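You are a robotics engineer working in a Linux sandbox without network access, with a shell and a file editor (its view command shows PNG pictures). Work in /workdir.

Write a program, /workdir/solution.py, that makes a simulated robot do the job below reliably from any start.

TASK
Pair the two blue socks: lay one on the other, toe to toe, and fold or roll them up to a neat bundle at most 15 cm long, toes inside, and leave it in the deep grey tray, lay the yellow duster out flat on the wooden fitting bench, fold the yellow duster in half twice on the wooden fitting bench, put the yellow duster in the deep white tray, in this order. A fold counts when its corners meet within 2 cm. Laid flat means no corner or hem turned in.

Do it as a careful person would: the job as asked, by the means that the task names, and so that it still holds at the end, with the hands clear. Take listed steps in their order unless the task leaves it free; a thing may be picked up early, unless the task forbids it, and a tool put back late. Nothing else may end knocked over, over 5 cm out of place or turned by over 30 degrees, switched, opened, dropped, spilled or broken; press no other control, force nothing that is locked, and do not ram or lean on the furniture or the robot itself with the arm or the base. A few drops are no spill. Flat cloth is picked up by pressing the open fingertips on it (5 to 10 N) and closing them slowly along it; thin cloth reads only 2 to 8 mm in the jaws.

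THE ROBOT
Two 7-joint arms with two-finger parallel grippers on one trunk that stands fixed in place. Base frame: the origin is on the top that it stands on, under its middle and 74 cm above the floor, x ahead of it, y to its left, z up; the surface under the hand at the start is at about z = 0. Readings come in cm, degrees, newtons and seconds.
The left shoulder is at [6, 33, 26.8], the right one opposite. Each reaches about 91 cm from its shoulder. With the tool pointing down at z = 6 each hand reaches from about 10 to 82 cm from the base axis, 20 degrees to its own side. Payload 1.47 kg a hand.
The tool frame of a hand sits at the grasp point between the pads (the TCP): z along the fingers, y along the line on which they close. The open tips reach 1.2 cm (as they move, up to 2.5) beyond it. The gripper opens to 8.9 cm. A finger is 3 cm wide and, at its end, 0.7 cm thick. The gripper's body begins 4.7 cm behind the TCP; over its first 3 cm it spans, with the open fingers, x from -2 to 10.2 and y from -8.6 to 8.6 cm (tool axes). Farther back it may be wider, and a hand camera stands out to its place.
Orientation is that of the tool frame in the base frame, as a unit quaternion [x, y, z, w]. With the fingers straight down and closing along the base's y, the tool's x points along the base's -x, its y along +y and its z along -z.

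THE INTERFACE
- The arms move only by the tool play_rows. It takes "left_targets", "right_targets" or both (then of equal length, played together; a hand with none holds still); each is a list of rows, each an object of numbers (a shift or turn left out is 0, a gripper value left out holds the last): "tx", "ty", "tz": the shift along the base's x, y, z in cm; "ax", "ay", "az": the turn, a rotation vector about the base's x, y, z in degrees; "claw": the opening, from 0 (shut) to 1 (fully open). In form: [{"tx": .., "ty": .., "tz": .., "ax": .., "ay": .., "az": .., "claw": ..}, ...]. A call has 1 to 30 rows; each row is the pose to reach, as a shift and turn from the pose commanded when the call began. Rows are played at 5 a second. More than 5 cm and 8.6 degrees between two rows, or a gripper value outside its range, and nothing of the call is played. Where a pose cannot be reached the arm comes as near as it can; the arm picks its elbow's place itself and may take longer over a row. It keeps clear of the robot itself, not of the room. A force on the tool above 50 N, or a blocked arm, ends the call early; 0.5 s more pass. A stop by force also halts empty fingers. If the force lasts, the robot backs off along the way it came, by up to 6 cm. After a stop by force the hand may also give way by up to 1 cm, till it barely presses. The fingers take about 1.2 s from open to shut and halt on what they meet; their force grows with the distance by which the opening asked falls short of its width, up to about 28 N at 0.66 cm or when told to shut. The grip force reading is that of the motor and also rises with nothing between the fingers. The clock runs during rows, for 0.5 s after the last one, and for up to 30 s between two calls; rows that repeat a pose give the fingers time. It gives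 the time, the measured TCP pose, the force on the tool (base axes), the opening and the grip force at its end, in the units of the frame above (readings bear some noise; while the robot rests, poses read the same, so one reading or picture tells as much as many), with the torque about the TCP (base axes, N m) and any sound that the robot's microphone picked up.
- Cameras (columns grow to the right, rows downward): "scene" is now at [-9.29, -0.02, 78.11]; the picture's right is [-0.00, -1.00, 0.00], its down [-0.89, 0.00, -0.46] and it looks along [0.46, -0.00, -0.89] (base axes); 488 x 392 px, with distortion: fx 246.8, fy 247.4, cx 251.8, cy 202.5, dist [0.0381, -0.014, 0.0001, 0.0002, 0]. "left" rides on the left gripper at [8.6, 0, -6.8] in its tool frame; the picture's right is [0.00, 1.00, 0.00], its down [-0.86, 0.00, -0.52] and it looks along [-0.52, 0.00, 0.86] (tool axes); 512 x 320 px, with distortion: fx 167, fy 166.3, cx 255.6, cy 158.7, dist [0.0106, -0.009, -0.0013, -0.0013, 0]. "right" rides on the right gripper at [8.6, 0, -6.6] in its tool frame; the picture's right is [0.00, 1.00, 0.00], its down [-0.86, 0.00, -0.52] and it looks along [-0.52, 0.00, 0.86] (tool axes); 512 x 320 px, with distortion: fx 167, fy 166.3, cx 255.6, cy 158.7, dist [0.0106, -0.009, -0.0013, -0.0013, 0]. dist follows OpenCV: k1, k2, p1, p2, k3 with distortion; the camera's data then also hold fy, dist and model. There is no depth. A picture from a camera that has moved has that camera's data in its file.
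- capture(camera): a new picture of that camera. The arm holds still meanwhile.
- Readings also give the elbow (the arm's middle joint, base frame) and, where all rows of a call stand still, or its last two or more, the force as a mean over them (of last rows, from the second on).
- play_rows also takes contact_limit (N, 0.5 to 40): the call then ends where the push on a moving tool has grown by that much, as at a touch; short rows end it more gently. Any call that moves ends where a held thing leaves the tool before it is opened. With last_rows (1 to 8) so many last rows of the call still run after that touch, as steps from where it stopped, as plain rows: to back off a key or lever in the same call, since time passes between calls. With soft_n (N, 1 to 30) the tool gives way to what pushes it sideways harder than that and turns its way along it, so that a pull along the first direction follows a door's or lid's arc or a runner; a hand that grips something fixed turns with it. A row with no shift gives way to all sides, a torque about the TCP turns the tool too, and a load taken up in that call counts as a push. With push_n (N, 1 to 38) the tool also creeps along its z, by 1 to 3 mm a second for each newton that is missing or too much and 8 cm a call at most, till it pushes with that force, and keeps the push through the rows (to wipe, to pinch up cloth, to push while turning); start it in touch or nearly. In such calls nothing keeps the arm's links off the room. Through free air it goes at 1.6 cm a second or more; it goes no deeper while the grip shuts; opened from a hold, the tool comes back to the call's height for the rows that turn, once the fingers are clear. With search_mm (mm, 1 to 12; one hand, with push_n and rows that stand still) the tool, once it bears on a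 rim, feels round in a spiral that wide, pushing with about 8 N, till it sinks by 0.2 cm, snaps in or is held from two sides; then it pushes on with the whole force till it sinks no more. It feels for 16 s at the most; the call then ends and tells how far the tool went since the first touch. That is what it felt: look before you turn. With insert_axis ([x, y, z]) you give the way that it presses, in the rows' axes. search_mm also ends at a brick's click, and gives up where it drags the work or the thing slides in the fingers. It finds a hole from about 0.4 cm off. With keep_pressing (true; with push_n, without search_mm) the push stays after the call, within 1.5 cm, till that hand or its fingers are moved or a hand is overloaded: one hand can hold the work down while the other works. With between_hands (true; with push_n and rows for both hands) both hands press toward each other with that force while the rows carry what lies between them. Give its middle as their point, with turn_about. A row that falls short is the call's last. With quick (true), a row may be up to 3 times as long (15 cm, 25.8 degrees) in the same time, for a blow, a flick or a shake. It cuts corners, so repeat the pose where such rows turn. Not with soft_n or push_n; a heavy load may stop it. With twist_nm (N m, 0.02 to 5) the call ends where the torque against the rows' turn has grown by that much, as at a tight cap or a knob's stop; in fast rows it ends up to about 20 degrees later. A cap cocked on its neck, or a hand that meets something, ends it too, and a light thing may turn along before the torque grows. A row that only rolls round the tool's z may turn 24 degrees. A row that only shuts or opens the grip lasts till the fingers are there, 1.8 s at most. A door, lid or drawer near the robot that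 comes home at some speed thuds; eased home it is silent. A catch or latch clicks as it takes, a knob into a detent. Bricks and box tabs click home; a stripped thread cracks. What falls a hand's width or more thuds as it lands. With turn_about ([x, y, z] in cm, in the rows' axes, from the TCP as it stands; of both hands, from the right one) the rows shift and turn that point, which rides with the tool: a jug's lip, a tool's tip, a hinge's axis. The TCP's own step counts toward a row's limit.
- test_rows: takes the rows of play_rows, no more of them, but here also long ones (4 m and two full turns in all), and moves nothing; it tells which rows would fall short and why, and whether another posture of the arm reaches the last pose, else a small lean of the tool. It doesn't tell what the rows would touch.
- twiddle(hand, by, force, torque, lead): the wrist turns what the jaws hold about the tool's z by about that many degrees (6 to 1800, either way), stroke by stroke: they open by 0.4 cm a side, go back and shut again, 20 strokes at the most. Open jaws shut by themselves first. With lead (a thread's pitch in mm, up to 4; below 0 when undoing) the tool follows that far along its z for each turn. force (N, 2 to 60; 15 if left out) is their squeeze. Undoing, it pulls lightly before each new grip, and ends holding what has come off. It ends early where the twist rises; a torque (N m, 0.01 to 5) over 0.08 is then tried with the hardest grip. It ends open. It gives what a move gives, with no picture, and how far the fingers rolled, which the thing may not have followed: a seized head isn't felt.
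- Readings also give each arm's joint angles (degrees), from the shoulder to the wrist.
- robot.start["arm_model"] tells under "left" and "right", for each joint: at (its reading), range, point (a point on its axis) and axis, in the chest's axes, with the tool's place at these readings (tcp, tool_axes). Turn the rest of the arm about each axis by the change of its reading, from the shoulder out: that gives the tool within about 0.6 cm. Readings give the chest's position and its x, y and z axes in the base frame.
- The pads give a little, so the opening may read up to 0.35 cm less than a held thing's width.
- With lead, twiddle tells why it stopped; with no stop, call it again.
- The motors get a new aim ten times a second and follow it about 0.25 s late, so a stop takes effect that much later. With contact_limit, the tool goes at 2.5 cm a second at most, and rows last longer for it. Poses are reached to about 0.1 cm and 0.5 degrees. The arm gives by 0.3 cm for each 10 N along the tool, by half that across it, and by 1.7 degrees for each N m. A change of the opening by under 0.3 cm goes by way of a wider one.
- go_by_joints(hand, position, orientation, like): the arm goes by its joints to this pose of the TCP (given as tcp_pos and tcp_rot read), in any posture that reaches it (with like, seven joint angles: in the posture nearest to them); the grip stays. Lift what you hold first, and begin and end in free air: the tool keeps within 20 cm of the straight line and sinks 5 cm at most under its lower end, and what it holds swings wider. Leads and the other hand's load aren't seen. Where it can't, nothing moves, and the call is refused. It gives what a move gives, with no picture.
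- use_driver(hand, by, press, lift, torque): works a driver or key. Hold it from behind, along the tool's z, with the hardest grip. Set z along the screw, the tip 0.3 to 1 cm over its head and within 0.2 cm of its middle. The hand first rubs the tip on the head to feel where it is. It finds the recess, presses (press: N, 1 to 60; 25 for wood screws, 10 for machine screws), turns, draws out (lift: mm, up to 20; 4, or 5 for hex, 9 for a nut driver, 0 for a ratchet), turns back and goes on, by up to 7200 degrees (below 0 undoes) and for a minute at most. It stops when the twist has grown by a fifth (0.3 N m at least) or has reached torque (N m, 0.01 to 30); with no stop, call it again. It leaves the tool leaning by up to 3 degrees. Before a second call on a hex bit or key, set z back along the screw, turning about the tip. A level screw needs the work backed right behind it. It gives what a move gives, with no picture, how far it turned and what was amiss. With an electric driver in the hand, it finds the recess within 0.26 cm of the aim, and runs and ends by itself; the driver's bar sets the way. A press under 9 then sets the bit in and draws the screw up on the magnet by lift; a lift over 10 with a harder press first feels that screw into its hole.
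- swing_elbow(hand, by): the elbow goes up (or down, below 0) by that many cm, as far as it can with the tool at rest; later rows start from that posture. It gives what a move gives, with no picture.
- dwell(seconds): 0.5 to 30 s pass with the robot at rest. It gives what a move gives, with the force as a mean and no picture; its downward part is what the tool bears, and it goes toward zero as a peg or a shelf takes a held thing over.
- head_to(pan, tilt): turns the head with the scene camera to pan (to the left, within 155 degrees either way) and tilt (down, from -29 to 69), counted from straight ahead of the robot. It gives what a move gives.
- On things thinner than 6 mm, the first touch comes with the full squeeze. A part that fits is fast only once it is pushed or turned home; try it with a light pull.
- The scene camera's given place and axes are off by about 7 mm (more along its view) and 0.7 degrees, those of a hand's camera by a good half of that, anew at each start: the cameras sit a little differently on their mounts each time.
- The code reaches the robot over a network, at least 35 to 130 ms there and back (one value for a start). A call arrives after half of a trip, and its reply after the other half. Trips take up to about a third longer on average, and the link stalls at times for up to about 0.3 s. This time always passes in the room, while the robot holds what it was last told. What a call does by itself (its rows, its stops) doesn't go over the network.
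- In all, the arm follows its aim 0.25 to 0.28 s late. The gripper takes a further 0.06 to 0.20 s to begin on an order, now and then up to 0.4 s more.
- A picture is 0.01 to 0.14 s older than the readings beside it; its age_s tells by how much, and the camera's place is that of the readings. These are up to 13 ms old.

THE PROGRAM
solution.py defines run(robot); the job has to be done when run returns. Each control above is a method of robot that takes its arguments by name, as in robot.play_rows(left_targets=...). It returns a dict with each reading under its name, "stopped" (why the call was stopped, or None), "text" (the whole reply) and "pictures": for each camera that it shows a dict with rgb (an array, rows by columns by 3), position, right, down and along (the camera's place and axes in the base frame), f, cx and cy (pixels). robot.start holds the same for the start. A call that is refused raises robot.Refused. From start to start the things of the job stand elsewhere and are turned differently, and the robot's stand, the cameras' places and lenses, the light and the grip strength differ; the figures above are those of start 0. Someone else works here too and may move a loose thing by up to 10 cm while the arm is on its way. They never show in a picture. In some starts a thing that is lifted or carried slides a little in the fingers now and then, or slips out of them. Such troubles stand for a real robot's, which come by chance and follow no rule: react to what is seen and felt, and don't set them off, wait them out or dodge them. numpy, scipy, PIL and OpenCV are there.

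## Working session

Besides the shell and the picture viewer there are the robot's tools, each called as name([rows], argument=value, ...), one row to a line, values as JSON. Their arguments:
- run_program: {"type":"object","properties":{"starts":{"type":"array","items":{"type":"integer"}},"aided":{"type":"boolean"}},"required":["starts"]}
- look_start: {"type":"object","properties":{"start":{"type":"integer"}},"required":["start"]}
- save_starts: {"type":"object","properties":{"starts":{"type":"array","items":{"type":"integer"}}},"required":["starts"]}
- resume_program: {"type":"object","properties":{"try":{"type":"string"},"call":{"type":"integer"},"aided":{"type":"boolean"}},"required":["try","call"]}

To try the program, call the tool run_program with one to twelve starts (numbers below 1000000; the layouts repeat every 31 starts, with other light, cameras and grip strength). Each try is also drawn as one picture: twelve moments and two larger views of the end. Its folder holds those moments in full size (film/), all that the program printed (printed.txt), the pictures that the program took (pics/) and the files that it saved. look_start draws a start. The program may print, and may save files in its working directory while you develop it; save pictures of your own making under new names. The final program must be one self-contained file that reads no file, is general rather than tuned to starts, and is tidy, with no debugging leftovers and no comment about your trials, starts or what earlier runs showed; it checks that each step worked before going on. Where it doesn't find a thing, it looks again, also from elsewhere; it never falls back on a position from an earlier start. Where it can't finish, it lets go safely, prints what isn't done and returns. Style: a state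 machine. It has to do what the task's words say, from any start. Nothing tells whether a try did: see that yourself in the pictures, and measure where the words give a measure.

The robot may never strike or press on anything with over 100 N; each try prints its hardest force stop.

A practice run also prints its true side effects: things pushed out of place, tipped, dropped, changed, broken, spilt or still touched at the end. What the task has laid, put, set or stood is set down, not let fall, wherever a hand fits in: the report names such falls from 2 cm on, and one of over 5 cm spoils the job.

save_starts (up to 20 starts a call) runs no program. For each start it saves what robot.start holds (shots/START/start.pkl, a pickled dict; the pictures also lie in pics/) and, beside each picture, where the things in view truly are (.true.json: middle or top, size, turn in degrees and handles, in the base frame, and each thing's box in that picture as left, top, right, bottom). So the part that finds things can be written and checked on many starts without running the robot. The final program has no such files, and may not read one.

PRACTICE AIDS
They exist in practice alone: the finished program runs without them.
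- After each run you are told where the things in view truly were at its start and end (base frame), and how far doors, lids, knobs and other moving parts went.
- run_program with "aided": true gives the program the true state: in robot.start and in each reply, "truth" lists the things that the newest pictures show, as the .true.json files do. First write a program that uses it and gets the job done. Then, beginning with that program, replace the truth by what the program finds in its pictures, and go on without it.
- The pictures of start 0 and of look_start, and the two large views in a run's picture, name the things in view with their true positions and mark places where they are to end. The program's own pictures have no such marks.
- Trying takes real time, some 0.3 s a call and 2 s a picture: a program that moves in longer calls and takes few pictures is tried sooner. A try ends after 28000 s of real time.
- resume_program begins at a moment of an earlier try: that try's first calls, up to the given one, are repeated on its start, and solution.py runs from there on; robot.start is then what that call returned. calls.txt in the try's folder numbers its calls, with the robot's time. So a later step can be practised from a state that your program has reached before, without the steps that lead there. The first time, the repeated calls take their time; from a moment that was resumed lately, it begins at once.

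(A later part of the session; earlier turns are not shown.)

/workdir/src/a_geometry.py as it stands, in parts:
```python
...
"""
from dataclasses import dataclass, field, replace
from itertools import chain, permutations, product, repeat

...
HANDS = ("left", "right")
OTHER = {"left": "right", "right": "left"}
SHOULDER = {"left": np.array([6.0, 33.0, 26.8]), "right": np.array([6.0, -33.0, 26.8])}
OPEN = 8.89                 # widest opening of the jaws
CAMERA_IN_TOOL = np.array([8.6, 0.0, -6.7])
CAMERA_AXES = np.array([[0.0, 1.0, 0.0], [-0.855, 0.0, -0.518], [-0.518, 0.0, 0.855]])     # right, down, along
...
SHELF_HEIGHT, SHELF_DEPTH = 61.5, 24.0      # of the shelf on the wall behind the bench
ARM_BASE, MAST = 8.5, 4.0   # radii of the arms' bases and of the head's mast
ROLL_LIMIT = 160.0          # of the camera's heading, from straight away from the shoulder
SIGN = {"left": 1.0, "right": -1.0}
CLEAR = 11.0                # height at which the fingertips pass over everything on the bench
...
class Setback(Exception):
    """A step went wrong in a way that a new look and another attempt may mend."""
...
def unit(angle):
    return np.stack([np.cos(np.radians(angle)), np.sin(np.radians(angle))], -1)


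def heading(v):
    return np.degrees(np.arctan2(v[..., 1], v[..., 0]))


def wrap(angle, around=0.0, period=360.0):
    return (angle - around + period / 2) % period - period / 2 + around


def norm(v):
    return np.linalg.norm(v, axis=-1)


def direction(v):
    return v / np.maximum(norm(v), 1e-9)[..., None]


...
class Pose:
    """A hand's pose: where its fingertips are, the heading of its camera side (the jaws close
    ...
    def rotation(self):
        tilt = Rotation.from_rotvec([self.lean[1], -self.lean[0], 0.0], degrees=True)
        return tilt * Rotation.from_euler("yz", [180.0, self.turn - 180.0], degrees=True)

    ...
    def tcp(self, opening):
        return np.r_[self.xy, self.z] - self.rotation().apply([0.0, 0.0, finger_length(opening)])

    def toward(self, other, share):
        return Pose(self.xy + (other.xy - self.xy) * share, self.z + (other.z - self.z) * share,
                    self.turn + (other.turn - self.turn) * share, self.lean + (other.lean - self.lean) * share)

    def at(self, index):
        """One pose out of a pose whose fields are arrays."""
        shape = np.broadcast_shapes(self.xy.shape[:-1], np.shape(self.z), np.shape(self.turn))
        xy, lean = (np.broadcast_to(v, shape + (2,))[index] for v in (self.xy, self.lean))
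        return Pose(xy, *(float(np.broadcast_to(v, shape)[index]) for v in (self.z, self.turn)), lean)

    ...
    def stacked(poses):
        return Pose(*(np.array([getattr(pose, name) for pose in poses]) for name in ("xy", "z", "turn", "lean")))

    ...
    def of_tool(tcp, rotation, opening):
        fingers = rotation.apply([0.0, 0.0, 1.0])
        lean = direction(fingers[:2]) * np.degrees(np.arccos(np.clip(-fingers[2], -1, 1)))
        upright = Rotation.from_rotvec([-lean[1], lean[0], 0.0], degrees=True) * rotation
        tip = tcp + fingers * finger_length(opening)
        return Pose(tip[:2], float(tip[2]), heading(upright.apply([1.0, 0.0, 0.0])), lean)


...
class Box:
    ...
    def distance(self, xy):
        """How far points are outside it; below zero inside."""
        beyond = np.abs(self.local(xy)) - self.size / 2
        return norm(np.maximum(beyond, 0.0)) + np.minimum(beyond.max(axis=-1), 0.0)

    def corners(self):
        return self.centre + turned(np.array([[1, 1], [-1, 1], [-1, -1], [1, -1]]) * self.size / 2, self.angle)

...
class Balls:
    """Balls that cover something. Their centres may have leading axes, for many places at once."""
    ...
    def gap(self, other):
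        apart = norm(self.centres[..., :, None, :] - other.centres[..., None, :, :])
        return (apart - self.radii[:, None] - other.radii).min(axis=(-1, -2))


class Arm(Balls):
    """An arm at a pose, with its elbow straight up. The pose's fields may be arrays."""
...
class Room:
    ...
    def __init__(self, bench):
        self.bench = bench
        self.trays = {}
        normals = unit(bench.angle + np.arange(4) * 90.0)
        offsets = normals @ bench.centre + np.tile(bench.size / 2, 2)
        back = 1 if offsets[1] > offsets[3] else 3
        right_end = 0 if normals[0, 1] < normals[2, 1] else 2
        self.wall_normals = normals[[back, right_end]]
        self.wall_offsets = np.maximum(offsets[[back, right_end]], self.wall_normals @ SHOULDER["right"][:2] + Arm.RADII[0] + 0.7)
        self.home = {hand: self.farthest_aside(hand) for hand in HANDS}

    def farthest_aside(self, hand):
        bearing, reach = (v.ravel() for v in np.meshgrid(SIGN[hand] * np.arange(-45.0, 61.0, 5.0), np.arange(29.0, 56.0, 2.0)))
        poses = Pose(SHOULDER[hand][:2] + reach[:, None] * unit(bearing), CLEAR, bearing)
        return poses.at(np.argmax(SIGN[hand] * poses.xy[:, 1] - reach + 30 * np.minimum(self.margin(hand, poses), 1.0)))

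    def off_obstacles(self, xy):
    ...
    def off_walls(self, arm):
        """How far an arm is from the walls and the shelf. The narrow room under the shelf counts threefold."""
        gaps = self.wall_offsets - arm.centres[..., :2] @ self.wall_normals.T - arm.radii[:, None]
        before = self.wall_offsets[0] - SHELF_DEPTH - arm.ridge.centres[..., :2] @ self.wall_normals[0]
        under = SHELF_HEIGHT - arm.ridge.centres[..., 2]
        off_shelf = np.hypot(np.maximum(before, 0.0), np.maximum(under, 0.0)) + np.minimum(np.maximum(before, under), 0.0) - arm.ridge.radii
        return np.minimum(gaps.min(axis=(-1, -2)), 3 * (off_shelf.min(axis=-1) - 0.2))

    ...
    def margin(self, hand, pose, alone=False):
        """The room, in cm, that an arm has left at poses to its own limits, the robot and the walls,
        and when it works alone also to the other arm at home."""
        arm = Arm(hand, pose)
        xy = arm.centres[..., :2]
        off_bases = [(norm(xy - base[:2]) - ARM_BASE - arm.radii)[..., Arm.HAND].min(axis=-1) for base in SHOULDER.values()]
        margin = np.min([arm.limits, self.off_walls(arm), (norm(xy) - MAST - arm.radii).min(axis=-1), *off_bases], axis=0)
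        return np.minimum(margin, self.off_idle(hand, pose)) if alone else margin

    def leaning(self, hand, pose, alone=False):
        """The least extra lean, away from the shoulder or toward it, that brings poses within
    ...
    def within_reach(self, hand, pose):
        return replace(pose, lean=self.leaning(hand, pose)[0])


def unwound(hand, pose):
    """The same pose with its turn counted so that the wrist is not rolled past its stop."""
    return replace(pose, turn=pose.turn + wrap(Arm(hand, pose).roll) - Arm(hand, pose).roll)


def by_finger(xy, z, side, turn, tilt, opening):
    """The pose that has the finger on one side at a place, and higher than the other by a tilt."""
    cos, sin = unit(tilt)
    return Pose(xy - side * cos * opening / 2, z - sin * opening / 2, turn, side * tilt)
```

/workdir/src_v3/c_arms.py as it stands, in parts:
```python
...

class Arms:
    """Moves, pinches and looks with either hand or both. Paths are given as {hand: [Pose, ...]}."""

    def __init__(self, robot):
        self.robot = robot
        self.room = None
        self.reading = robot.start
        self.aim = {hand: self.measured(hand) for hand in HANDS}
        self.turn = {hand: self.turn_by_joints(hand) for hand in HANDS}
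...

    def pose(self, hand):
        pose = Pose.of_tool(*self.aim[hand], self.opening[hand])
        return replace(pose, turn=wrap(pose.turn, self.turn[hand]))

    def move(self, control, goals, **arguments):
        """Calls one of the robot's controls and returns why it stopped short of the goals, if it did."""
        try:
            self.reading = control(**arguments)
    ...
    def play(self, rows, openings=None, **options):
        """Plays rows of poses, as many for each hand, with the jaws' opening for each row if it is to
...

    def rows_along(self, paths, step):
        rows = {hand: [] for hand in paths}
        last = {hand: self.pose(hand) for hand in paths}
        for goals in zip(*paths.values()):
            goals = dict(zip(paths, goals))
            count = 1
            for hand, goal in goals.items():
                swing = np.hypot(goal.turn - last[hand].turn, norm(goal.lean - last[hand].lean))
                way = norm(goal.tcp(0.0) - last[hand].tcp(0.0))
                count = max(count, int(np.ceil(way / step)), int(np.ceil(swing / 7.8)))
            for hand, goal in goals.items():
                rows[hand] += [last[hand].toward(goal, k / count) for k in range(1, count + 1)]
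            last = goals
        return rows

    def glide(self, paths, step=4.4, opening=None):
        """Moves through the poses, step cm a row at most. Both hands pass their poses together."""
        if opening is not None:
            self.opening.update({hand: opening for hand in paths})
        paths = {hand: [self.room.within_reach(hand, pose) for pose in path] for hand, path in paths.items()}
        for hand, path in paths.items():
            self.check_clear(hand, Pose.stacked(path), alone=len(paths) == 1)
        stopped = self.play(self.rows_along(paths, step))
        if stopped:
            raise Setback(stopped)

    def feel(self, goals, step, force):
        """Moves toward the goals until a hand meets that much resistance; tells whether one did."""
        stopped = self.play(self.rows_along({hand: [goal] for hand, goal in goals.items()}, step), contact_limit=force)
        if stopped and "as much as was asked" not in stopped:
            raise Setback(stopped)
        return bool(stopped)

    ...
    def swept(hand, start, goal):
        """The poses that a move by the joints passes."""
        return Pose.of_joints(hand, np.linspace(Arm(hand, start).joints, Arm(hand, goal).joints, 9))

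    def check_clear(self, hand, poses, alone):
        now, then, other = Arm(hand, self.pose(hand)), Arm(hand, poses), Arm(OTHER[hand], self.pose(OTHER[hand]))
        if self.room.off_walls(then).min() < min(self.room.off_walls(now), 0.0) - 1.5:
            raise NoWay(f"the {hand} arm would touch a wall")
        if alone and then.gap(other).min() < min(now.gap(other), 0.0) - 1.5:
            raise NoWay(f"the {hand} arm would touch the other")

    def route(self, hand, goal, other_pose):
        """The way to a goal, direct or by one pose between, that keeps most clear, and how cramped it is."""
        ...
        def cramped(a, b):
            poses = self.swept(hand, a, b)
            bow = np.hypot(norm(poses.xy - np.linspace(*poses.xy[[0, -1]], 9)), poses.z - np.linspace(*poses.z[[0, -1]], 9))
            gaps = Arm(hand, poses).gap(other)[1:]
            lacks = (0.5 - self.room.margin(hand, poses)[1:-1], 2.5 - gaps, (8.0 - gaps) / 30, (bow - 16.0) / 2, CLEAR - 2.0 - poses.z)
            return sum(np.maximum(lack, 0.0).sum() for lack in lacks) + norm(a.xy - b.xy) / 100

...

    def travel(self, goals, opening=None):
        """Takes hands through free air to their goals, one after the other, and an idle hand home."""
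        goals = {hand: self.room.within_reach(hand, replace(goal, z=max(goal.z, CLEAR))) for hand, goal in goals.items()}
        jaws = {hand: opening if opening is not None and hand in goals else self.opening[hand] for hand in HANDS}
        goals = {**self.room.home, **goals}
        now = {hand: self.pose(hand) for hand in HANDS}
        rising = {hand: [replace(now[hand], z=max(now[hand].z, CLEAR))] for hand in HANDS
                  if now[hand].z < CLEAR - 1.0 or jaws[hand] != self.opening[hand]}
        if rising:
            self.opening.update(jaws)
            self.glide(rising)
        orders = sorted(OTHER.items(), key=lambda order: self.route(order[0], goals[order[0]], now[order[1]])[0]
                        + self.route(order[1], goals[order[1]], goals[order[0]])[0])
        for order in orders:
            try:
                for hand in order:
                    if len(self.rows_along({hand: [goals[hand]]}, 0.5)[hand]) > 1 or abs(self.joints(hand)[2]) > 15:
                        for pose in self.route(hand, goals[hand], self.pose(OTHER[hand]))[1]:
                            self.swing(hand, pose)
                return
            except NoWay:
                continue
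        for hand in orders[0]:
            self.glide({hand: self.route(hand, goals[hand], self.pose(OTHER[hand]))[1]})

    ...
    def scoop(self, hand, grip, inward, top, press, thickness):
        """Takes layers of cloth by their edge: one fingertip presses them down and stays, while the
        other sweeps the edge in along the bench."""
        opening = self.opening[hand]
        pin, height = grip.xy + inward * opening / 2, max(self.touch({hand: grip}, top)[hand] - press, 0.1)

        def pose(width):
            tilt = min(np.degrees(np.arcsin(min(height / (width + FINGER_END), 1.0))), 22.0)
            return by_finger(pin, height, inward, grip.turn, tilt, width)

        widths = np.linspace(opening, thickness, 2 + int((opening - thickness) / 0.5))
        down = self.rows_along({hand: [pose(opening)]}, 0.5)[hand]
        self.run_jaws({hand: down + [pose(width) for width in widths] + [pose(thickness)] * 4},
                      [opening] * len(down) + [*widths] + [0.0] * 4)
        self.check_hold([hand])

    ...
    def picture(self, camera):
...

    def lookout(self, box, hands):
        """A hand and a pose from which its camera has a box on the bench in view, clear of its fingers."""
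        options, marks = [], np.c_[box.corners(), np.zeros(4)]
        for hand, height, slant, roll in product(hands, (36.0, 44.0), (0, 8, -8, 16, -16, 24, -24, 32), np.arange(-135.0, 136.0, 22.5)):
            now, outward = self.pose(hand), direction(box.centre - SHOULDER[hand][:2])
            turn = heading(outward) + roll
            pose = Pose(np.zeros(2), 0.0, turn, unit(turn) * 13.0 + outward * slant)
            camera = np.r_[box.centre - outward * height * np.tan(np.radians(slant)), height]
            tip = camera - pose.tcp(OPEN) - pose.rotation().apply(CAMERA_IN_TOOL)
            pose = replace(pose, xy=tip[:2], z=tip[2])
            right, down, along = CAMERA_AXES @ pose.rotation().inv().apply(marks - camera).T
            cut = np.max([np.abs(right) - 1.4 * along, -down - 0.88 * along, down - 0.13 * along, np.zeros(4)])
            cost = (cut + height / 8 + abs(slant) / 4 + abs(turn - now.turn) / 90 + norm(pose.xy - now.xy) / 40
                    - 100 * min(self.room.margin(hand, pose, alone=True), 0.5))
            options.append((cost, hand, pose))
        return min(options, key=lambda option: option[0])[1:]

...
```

View /workdir/view/a.png

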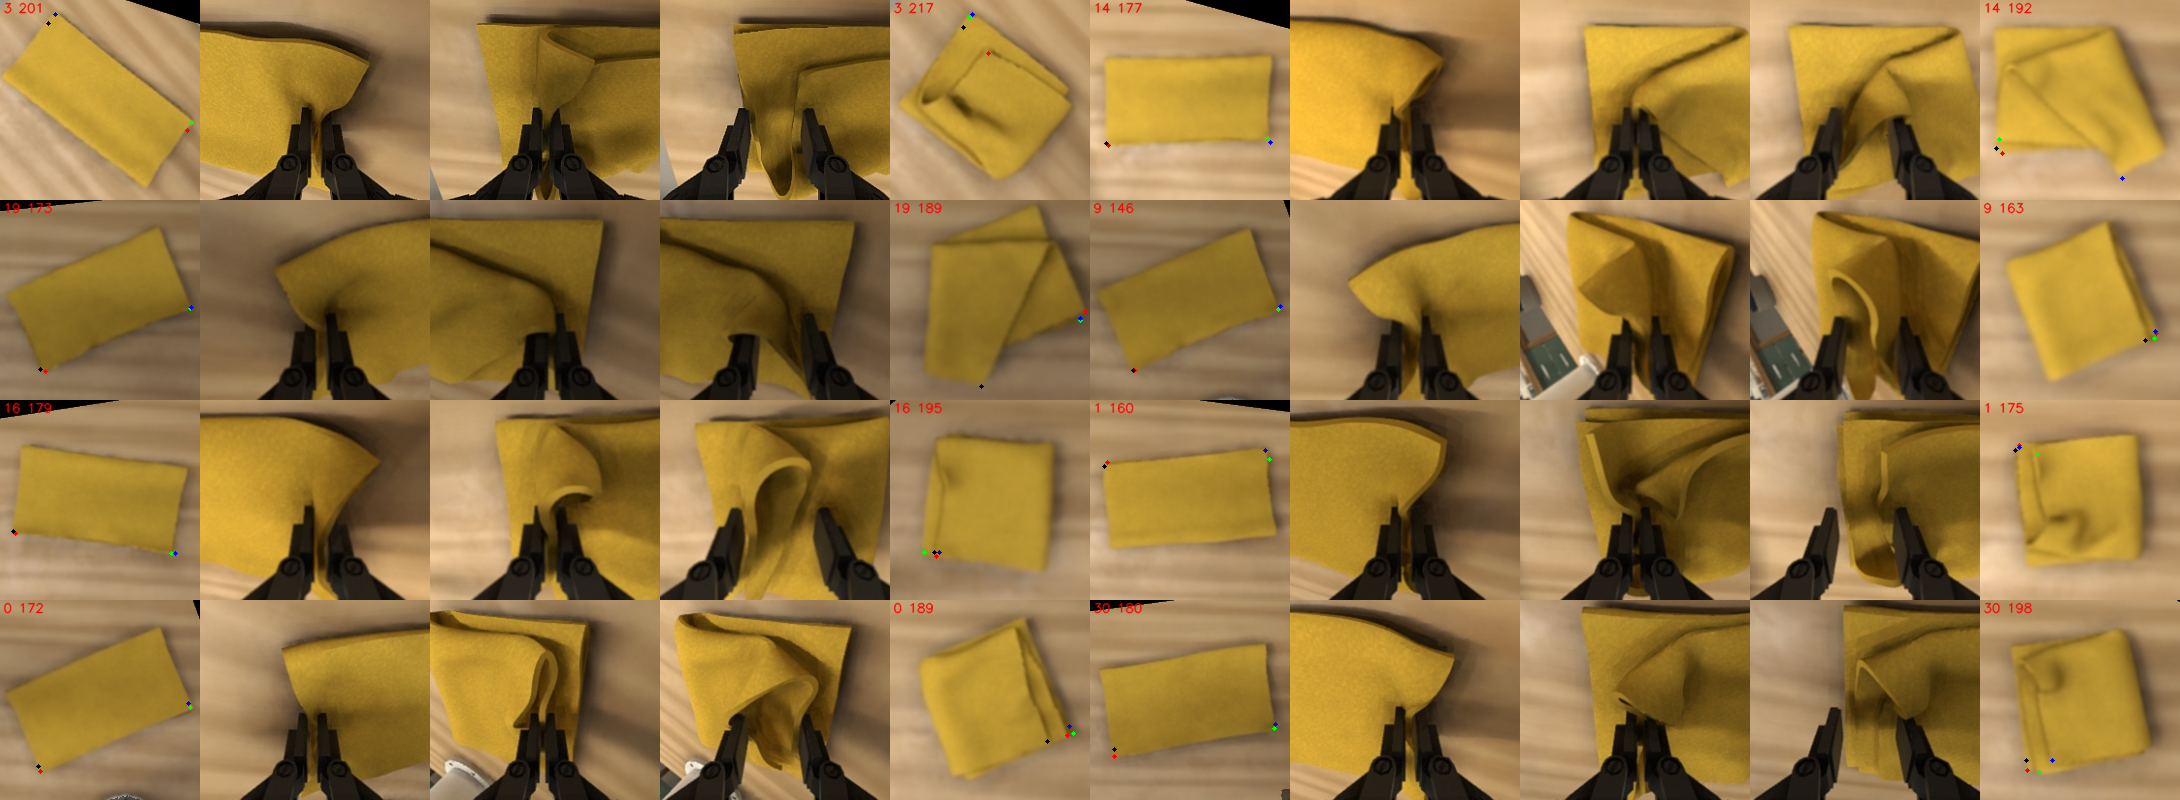

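```bash
cd /workdir && python - <<'EOF'
p='/workdir/src/a_geometry.py'; s=open(p).read()
s=s.replace("from dataclasses import dataclass, field, replace\n","from collections import Counter\nfrom dataclasses import dataclass, field, replace\n")
s=s.replace("ARM_BASE, MAST = 8.5, 4.0   # radii of the arms' bases and of the head's mast","ARM_BASE, SHOULDER_BULK, MAST = 8.5, 11.0, 4.0      # radii of an arm's base, of its shoulder and of the head's mast")
s=s.replace("""        self.home = {hand: self.farthest_aside(hand) for hand in HANDS}

    def farthest_aside(self, hand):
        bearing, reach = (v.ravel() for v in np.meshgrid(SIGN[hand] * np.arange(-45.0, 61.0, 5.0), np.arange(29.0, 56.0, 2.0)))
        poses = Pose(SHOULDER[hand][:2] + reach[:, None] * unit(bearing), CLEAR, bearing)
        return poses.at(np.argmax(SIGN[hand] * poses.xy[:, 1] - reach + 30 * np.minimum(self.margin(hand, poses), 1.0)))
""","""        self.home = {hand: self.aside(hand) for hand in HANDS}

    def aside(self, hand, box=None, other=None):
        \"\"\"Where an idle hand waits: far to its own side, and clear of a box at which the other arm looks.\"\"\"
        bearing, reach = (v.ravel() for v in np.meshgrid(SIGN[hand] * np.arange(-45.0, 61.0, 5.0), np.arange(29.0, 62.0, 2.0)))
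        poses = Pose(SHOULDER[hand][:2] + reach[:, None] * unit(bearing), CLEAR, bearing)
        score = SIGN[hand] * poses.xy[:, 1] - reach + 30 * np.minimum(self.margin(hand, poses), 1.0)
        if box:
            score += 8 * np.minimum(box.distance(poses.xy), 10.0) + 30 * np.minimum(Arm(hand, poses).gap(other), 3.0)
        return poses.at(score.argmax())
""")
s=s.replace("""        margin = np.min([arm.limits, self.off_walls(arm), (norm(xy) - MAST - arm.radii).min(axis=-1), *off_bases], axis=0)
""","""        off_shoulder = arm.gap(Balls([SHOULDER[OTHER[hand]]], [SHOULDER_BULK]))
        margin = np.min([arm.limits, self.off_walls(arm), (norm(xy) - MAST - arm.radii).min(axis=-1), off_shoulder, *off_bases], axis=0)
""")
s=s.replace("""        return replace(pose, lean=self.leaning(hand, pose)[0])

""","""        return replace(pose, lean=self.leaning(hand, pose)[0])

    def eased(self, hand, rows):
        \"\"\"Rows of poses with a smoothly changing extra lean where they would be out of reach.\"\"\"
        poses = Pose.stacked(rows)
        if self.margin(hand, poses).min() >= 0:
            return rows
        extras = np.arange(-60.0, 61.0, 5.0)
        leans = poses.lean[:, None] + extras[:, None] * direction(poses.xy - SHOULDER[hand][:2])[:, None]
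        margins = self.margin(hand, Pose(poses.xy[:, None], poses.z[:, None], poses.turn[:, None], leans))
        costs = 10 * np.maximum(0.3 - margins, 0.0) + np.abs(extras) / 100 + np.maximum(norm(leans) - 55.0, 0.0)
        change = np.abs(extras[:, None] - extras)
        change = np.where(change <= 10, change ** 2 / 500, np.inf)
        total, origins = np.where(extras == 0, 0.0, np.inf), []
        for cost in costs:
            origins.append((total + change).argmin(axis=1))
            total = (total + change).min(axis=1) + cost
        picks = [(total + np.abs(extras) / 10).argmin()]
        for origin in origins[:0:-1]:
            picks.append(origin[picks[-1]])
        return [replace(row, lean=lean[pick]) for row, lean, pick in zip(rows, leans, picks[::-1])]

    def rows(self, starts, paths, step):
        \"\"\"The rows that take the hands along paths, leaning where they have to.\"\"\"
        rows = in_rows(starts, {hand: [self.within_reach(hand, pose) for pose in path] for hand, path in paths.items()}, step)
        return in_rows(starts, {hand: self.eased(hand, rows[hand]) for hand in rows}, 4.8, 8.3)

    def ease_of(self, starts, paths):
        \"\"\"How well one hand or both can follow paths: zero at best, and far below where they cannot.\"\"\"
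        rows = {hand: Pose.stacked(rows) for hand, rows in self.rows(starts, paths, 4.0).items()}
        scores = [4 * min(self.margin(hand, poses, alone=len(rows) == 1).min(), 0.0) - norm(poses.lean).max() / 30 for hand, poses in rows.items()]
        if len(rows) == 2:
            scores.append(Arm("left", rows["left"]).gap(Arm("right", rows["right"])).min() - 2.0)
        return min(scores)


def in_rows(starts, paths, step, most_swing=7.8):
    \"\"\"Paths cut into rows of step cm at most, so that both hands pass their poses together.\"\"\"
    rows = {hand: [] for hand in paths}
    for goals in zip(*paths.values()):
        goals, count = dict(zip(paths, goals)), 1
        for hand, goal in goals.items():
            swing = np.hypot(goal.turn - starts[hand].turn, norm(goal.lean - starts[hand].lean))
            way = norm(goal.tcp(0.0) - starts[hand].tcp(0.0))
            count = max(count, int(np.ceil(way / step)), int(np.ceil(swing / most_swing)))
        for hand, goal in goals.items():
            rows[hand] += [starts[hand].toward(goal, k / count) for k in range(1, count + 1)]
        starts = goals
    return rows

""")
open(p,'w').write(s)

p='/workdir/src/c_arms.py'; s=open(p).read()
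a=s.index("    def rows_along(self"); b=s.index("    def glide(self")
s=s[:a]+s[b:]
s=s.replace("""    def pose(self, hand):
        pose = Pose.of_tool(*self.aim[hand], self.opening[hand])
        return replace(pose, turn=wrap(pose.turn, self.turn[hand]))
""","""    def pose(self, hand):
        pose = Pose.of_tool(*self.aim[hand], self.opening[hand])
        return replace(pose, turn=wrap(pose.turn, self.turn[hand]))

    def poses(self):
        return {hand: self.pose(hand) for hand in HANDS}
""")
a=s.index("    def glide(self"); b=s.index("    def feel(self")
s=s[:a]+'''    def glide(self, paths, step=4.4):
        """Moves through the poses, step cm a row at most. Both hands pass their poses together."""
        rows = self.room.rows(self.poses(), paths, step)
        for hand in rows:
            self.check_clear(hand, Pose.stacked(rows[hand]), alone=len(paths) == 1)
        stopped = self.play(rows)
        if stopped:
            raise Setback(stopped)

'''+s[b:]
s=s.replace("self.play(self.rows_along({hand: [goal] for hand, goal in goals.items()}, step), contact_limit=force)","self.play(in_rows(self.poses(), {hand: [goal] for hand, goal in goals.items()}, step), contact_limit=force)")
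s=s.replace("min(self.room.off_walls(now), 0.0) - 1.5:","min(self.room.off_walls(now), 0.0) - 0.6:")
s=s.replace("len(self.rows_along({hand: [goals[hand]]}, 0.5)[hand]) > 1","len(in_rows(self.poses(), {hand: [goals[hand]]}, 0.5)[hand]) > 1")
s=s.replace("down = self.rows_along({hand: [pose(opening)]}, 0.5)[hand]","down = in_rows(self.poses(), {hand: [pose(opening)]}, 0.5)[hand]")
s=s.replace("        now = {hand: self.pose(hand) for hand in HANDS}\n        rising","        now = self.poses()\n        rising")
s=s.replace("np.linspace(Arm(hand, start).joints, Arm(hand, goal).joints, 9))","np.linspace(Arm(hand, start).joints, Arm(hand, goal).joints, SWEEP))")
s=s.replace("np.linspace(*poses.xy[[0, -1]], 9)), poses.z - np.linspace(*poses.z[[0, -1]], 9))","np.linspace(*poses.xy[[0, -1]], SWEEP)), poses.z - np.linspace(*poses.z[[0, -1]], SWEEP))")
s=s.replace("class Arms:","SWEEP = 11                  # poses at which a move by the joints is checked\n\n\nclass Arms:")
a=s.index("    def lookout(self")
s=s[:a]+'''    def lookout(self, hand, box):
        """A pose from which a hand's camera has a box on the bench in view, clear of its fingers, and its cost."""
        options, marks = [], np.c_[box.corners(), np.zeros(4)]
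        now, outward = self.pose(hand), direction(box.centre - SHOULDER[hand][:2])
        for height, slant, roll in product((36.0, 44.0), (0, 8, -8, 16, -16, 24, -24, 32), np.arange(-135.0, 136.0, 22.5)):
            turn = heading(outward) + roll
            pose = Pose(np.zeros(2), 0.0, turn, unit(turn) * 13.0 + outward * slant)
            camera = np.r_[box.centre - outward * height * np.tan(np.radians(slant)), height]
            tip = camera - pose.tcp(OPEN) - pose.rotation().apply(CAMERA_IN_TOOL)
            pose = replace(pose, xy=tip[:2], z=tip[2])
            right, down, along = CAMERA_AXES @ pose.rotation().inv().apply(marks - camera).T
            cut = np.max([np.abs(right) - 1.4 * along, -down - 0.88 * along, down - 0.13 * along, np.zeros(4)])
            cost = (cut + height / 8 + abs(slant) / 4 + abs(turn - now.turn) / 90 + norm(pose.xy - now.xy) / 40
                    - 100 * min(self.room.margin(hand, pose, alone=True), 1.5))
            options.append((cost, pose))
        cost, pose = min(options, key=lambda option: option[0])
        return cost + 2 * self.route(hand, pose, self.room.home[OTHER[hand]])[0], hand, pose

    def look(self, box):
        """A picture of a part of the bench from above, by a hand that holds nothing."""
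        _, hand, pose = min((self.lookout(hand, box) for hand in HANDS if not self.holds(hand)), key=lambda option: option[0])
        self.travel({hand: pose, OTHER[hand]: self.room.aside(OTHER[hand], box, Arm(hand, pose))}, {hand: OPEN})
        return self.picture(hand)
'''
s=s.replace('''    def travel(self, goals, opening=None):
        """Takes hands through free air to their goals, one after the other, and an idle hand home."""''','''    def travel(self, goals, openings=()):
        """Takes hands through free air to their goals, one after the other, and a hand without one home."""''')
s=s.replace("        jaws = {hand: opening if opening is not None and hand in goals else self.opening[hand] for hand in HANDS}\n","        jaws = {**self.opening, **dict(openings)}\n")
s=s.replace('''    def pose(self, hand):
''','''    def holds(self, hand):
        return self.opening[hand] == 0.0

    def pose(self, hand):
''',1)
open(p,'w').write(s)
EOF
grep -n "rows_along\|opening=" src/*.py | head; sed -n '/def travel/,/def straighten/p' src/c_arms.py
```

```text
    def travel(self, goals, openings=()):
        """Takes hands through free air to their goals, one after the other, and a hand without one home."""
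        goals = {hand: self.room.within_reach(hand, replace(goal, z=max(goal.z, CLEAR))) for hand, goal in goals.items()}
        jaws = {**self.opening, **dict(openings)}
        goals = {**self.room.home, **goals}
        now = self.poses()
        rising = {hand: [replace(now[hand], z=max(now[hand].z, CLEAR))] for hand in HANDS
                  if now[hand].z < CLEAR - 1.0 or jaws[hand] != self.opening[hand]}
        if rising:
            self.opening.update(jaws)
            self.glide(rising)
        orders = sorted(OTHER.items(), key=lambda order: self.route(order[0], goals[order[0]], now[order[1]])[0]
                        + self.route(order[1], goals[order[1]], goals[order[0]])[0])
        for order in orders:
            try:
                for hand in order:
                    if len(in_rows(self.poses(), {hand: [goals[hand]]}, 0.5)[hand]) > 1 or abs(self.joints(hand)[2]) > 15:
                        for pose in self.route(hand, goals[hand], self.pose(OTHER[hand]))[1]:
                            self.swing(hand, pose)
                return
            except NoWay:
                continue
        for hand in orders[0]:
            self.glide({hand: self.route(hand, goals[hand], self.pose(OTHER[hand]))[1]})

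    def straighten(self, hand):
```

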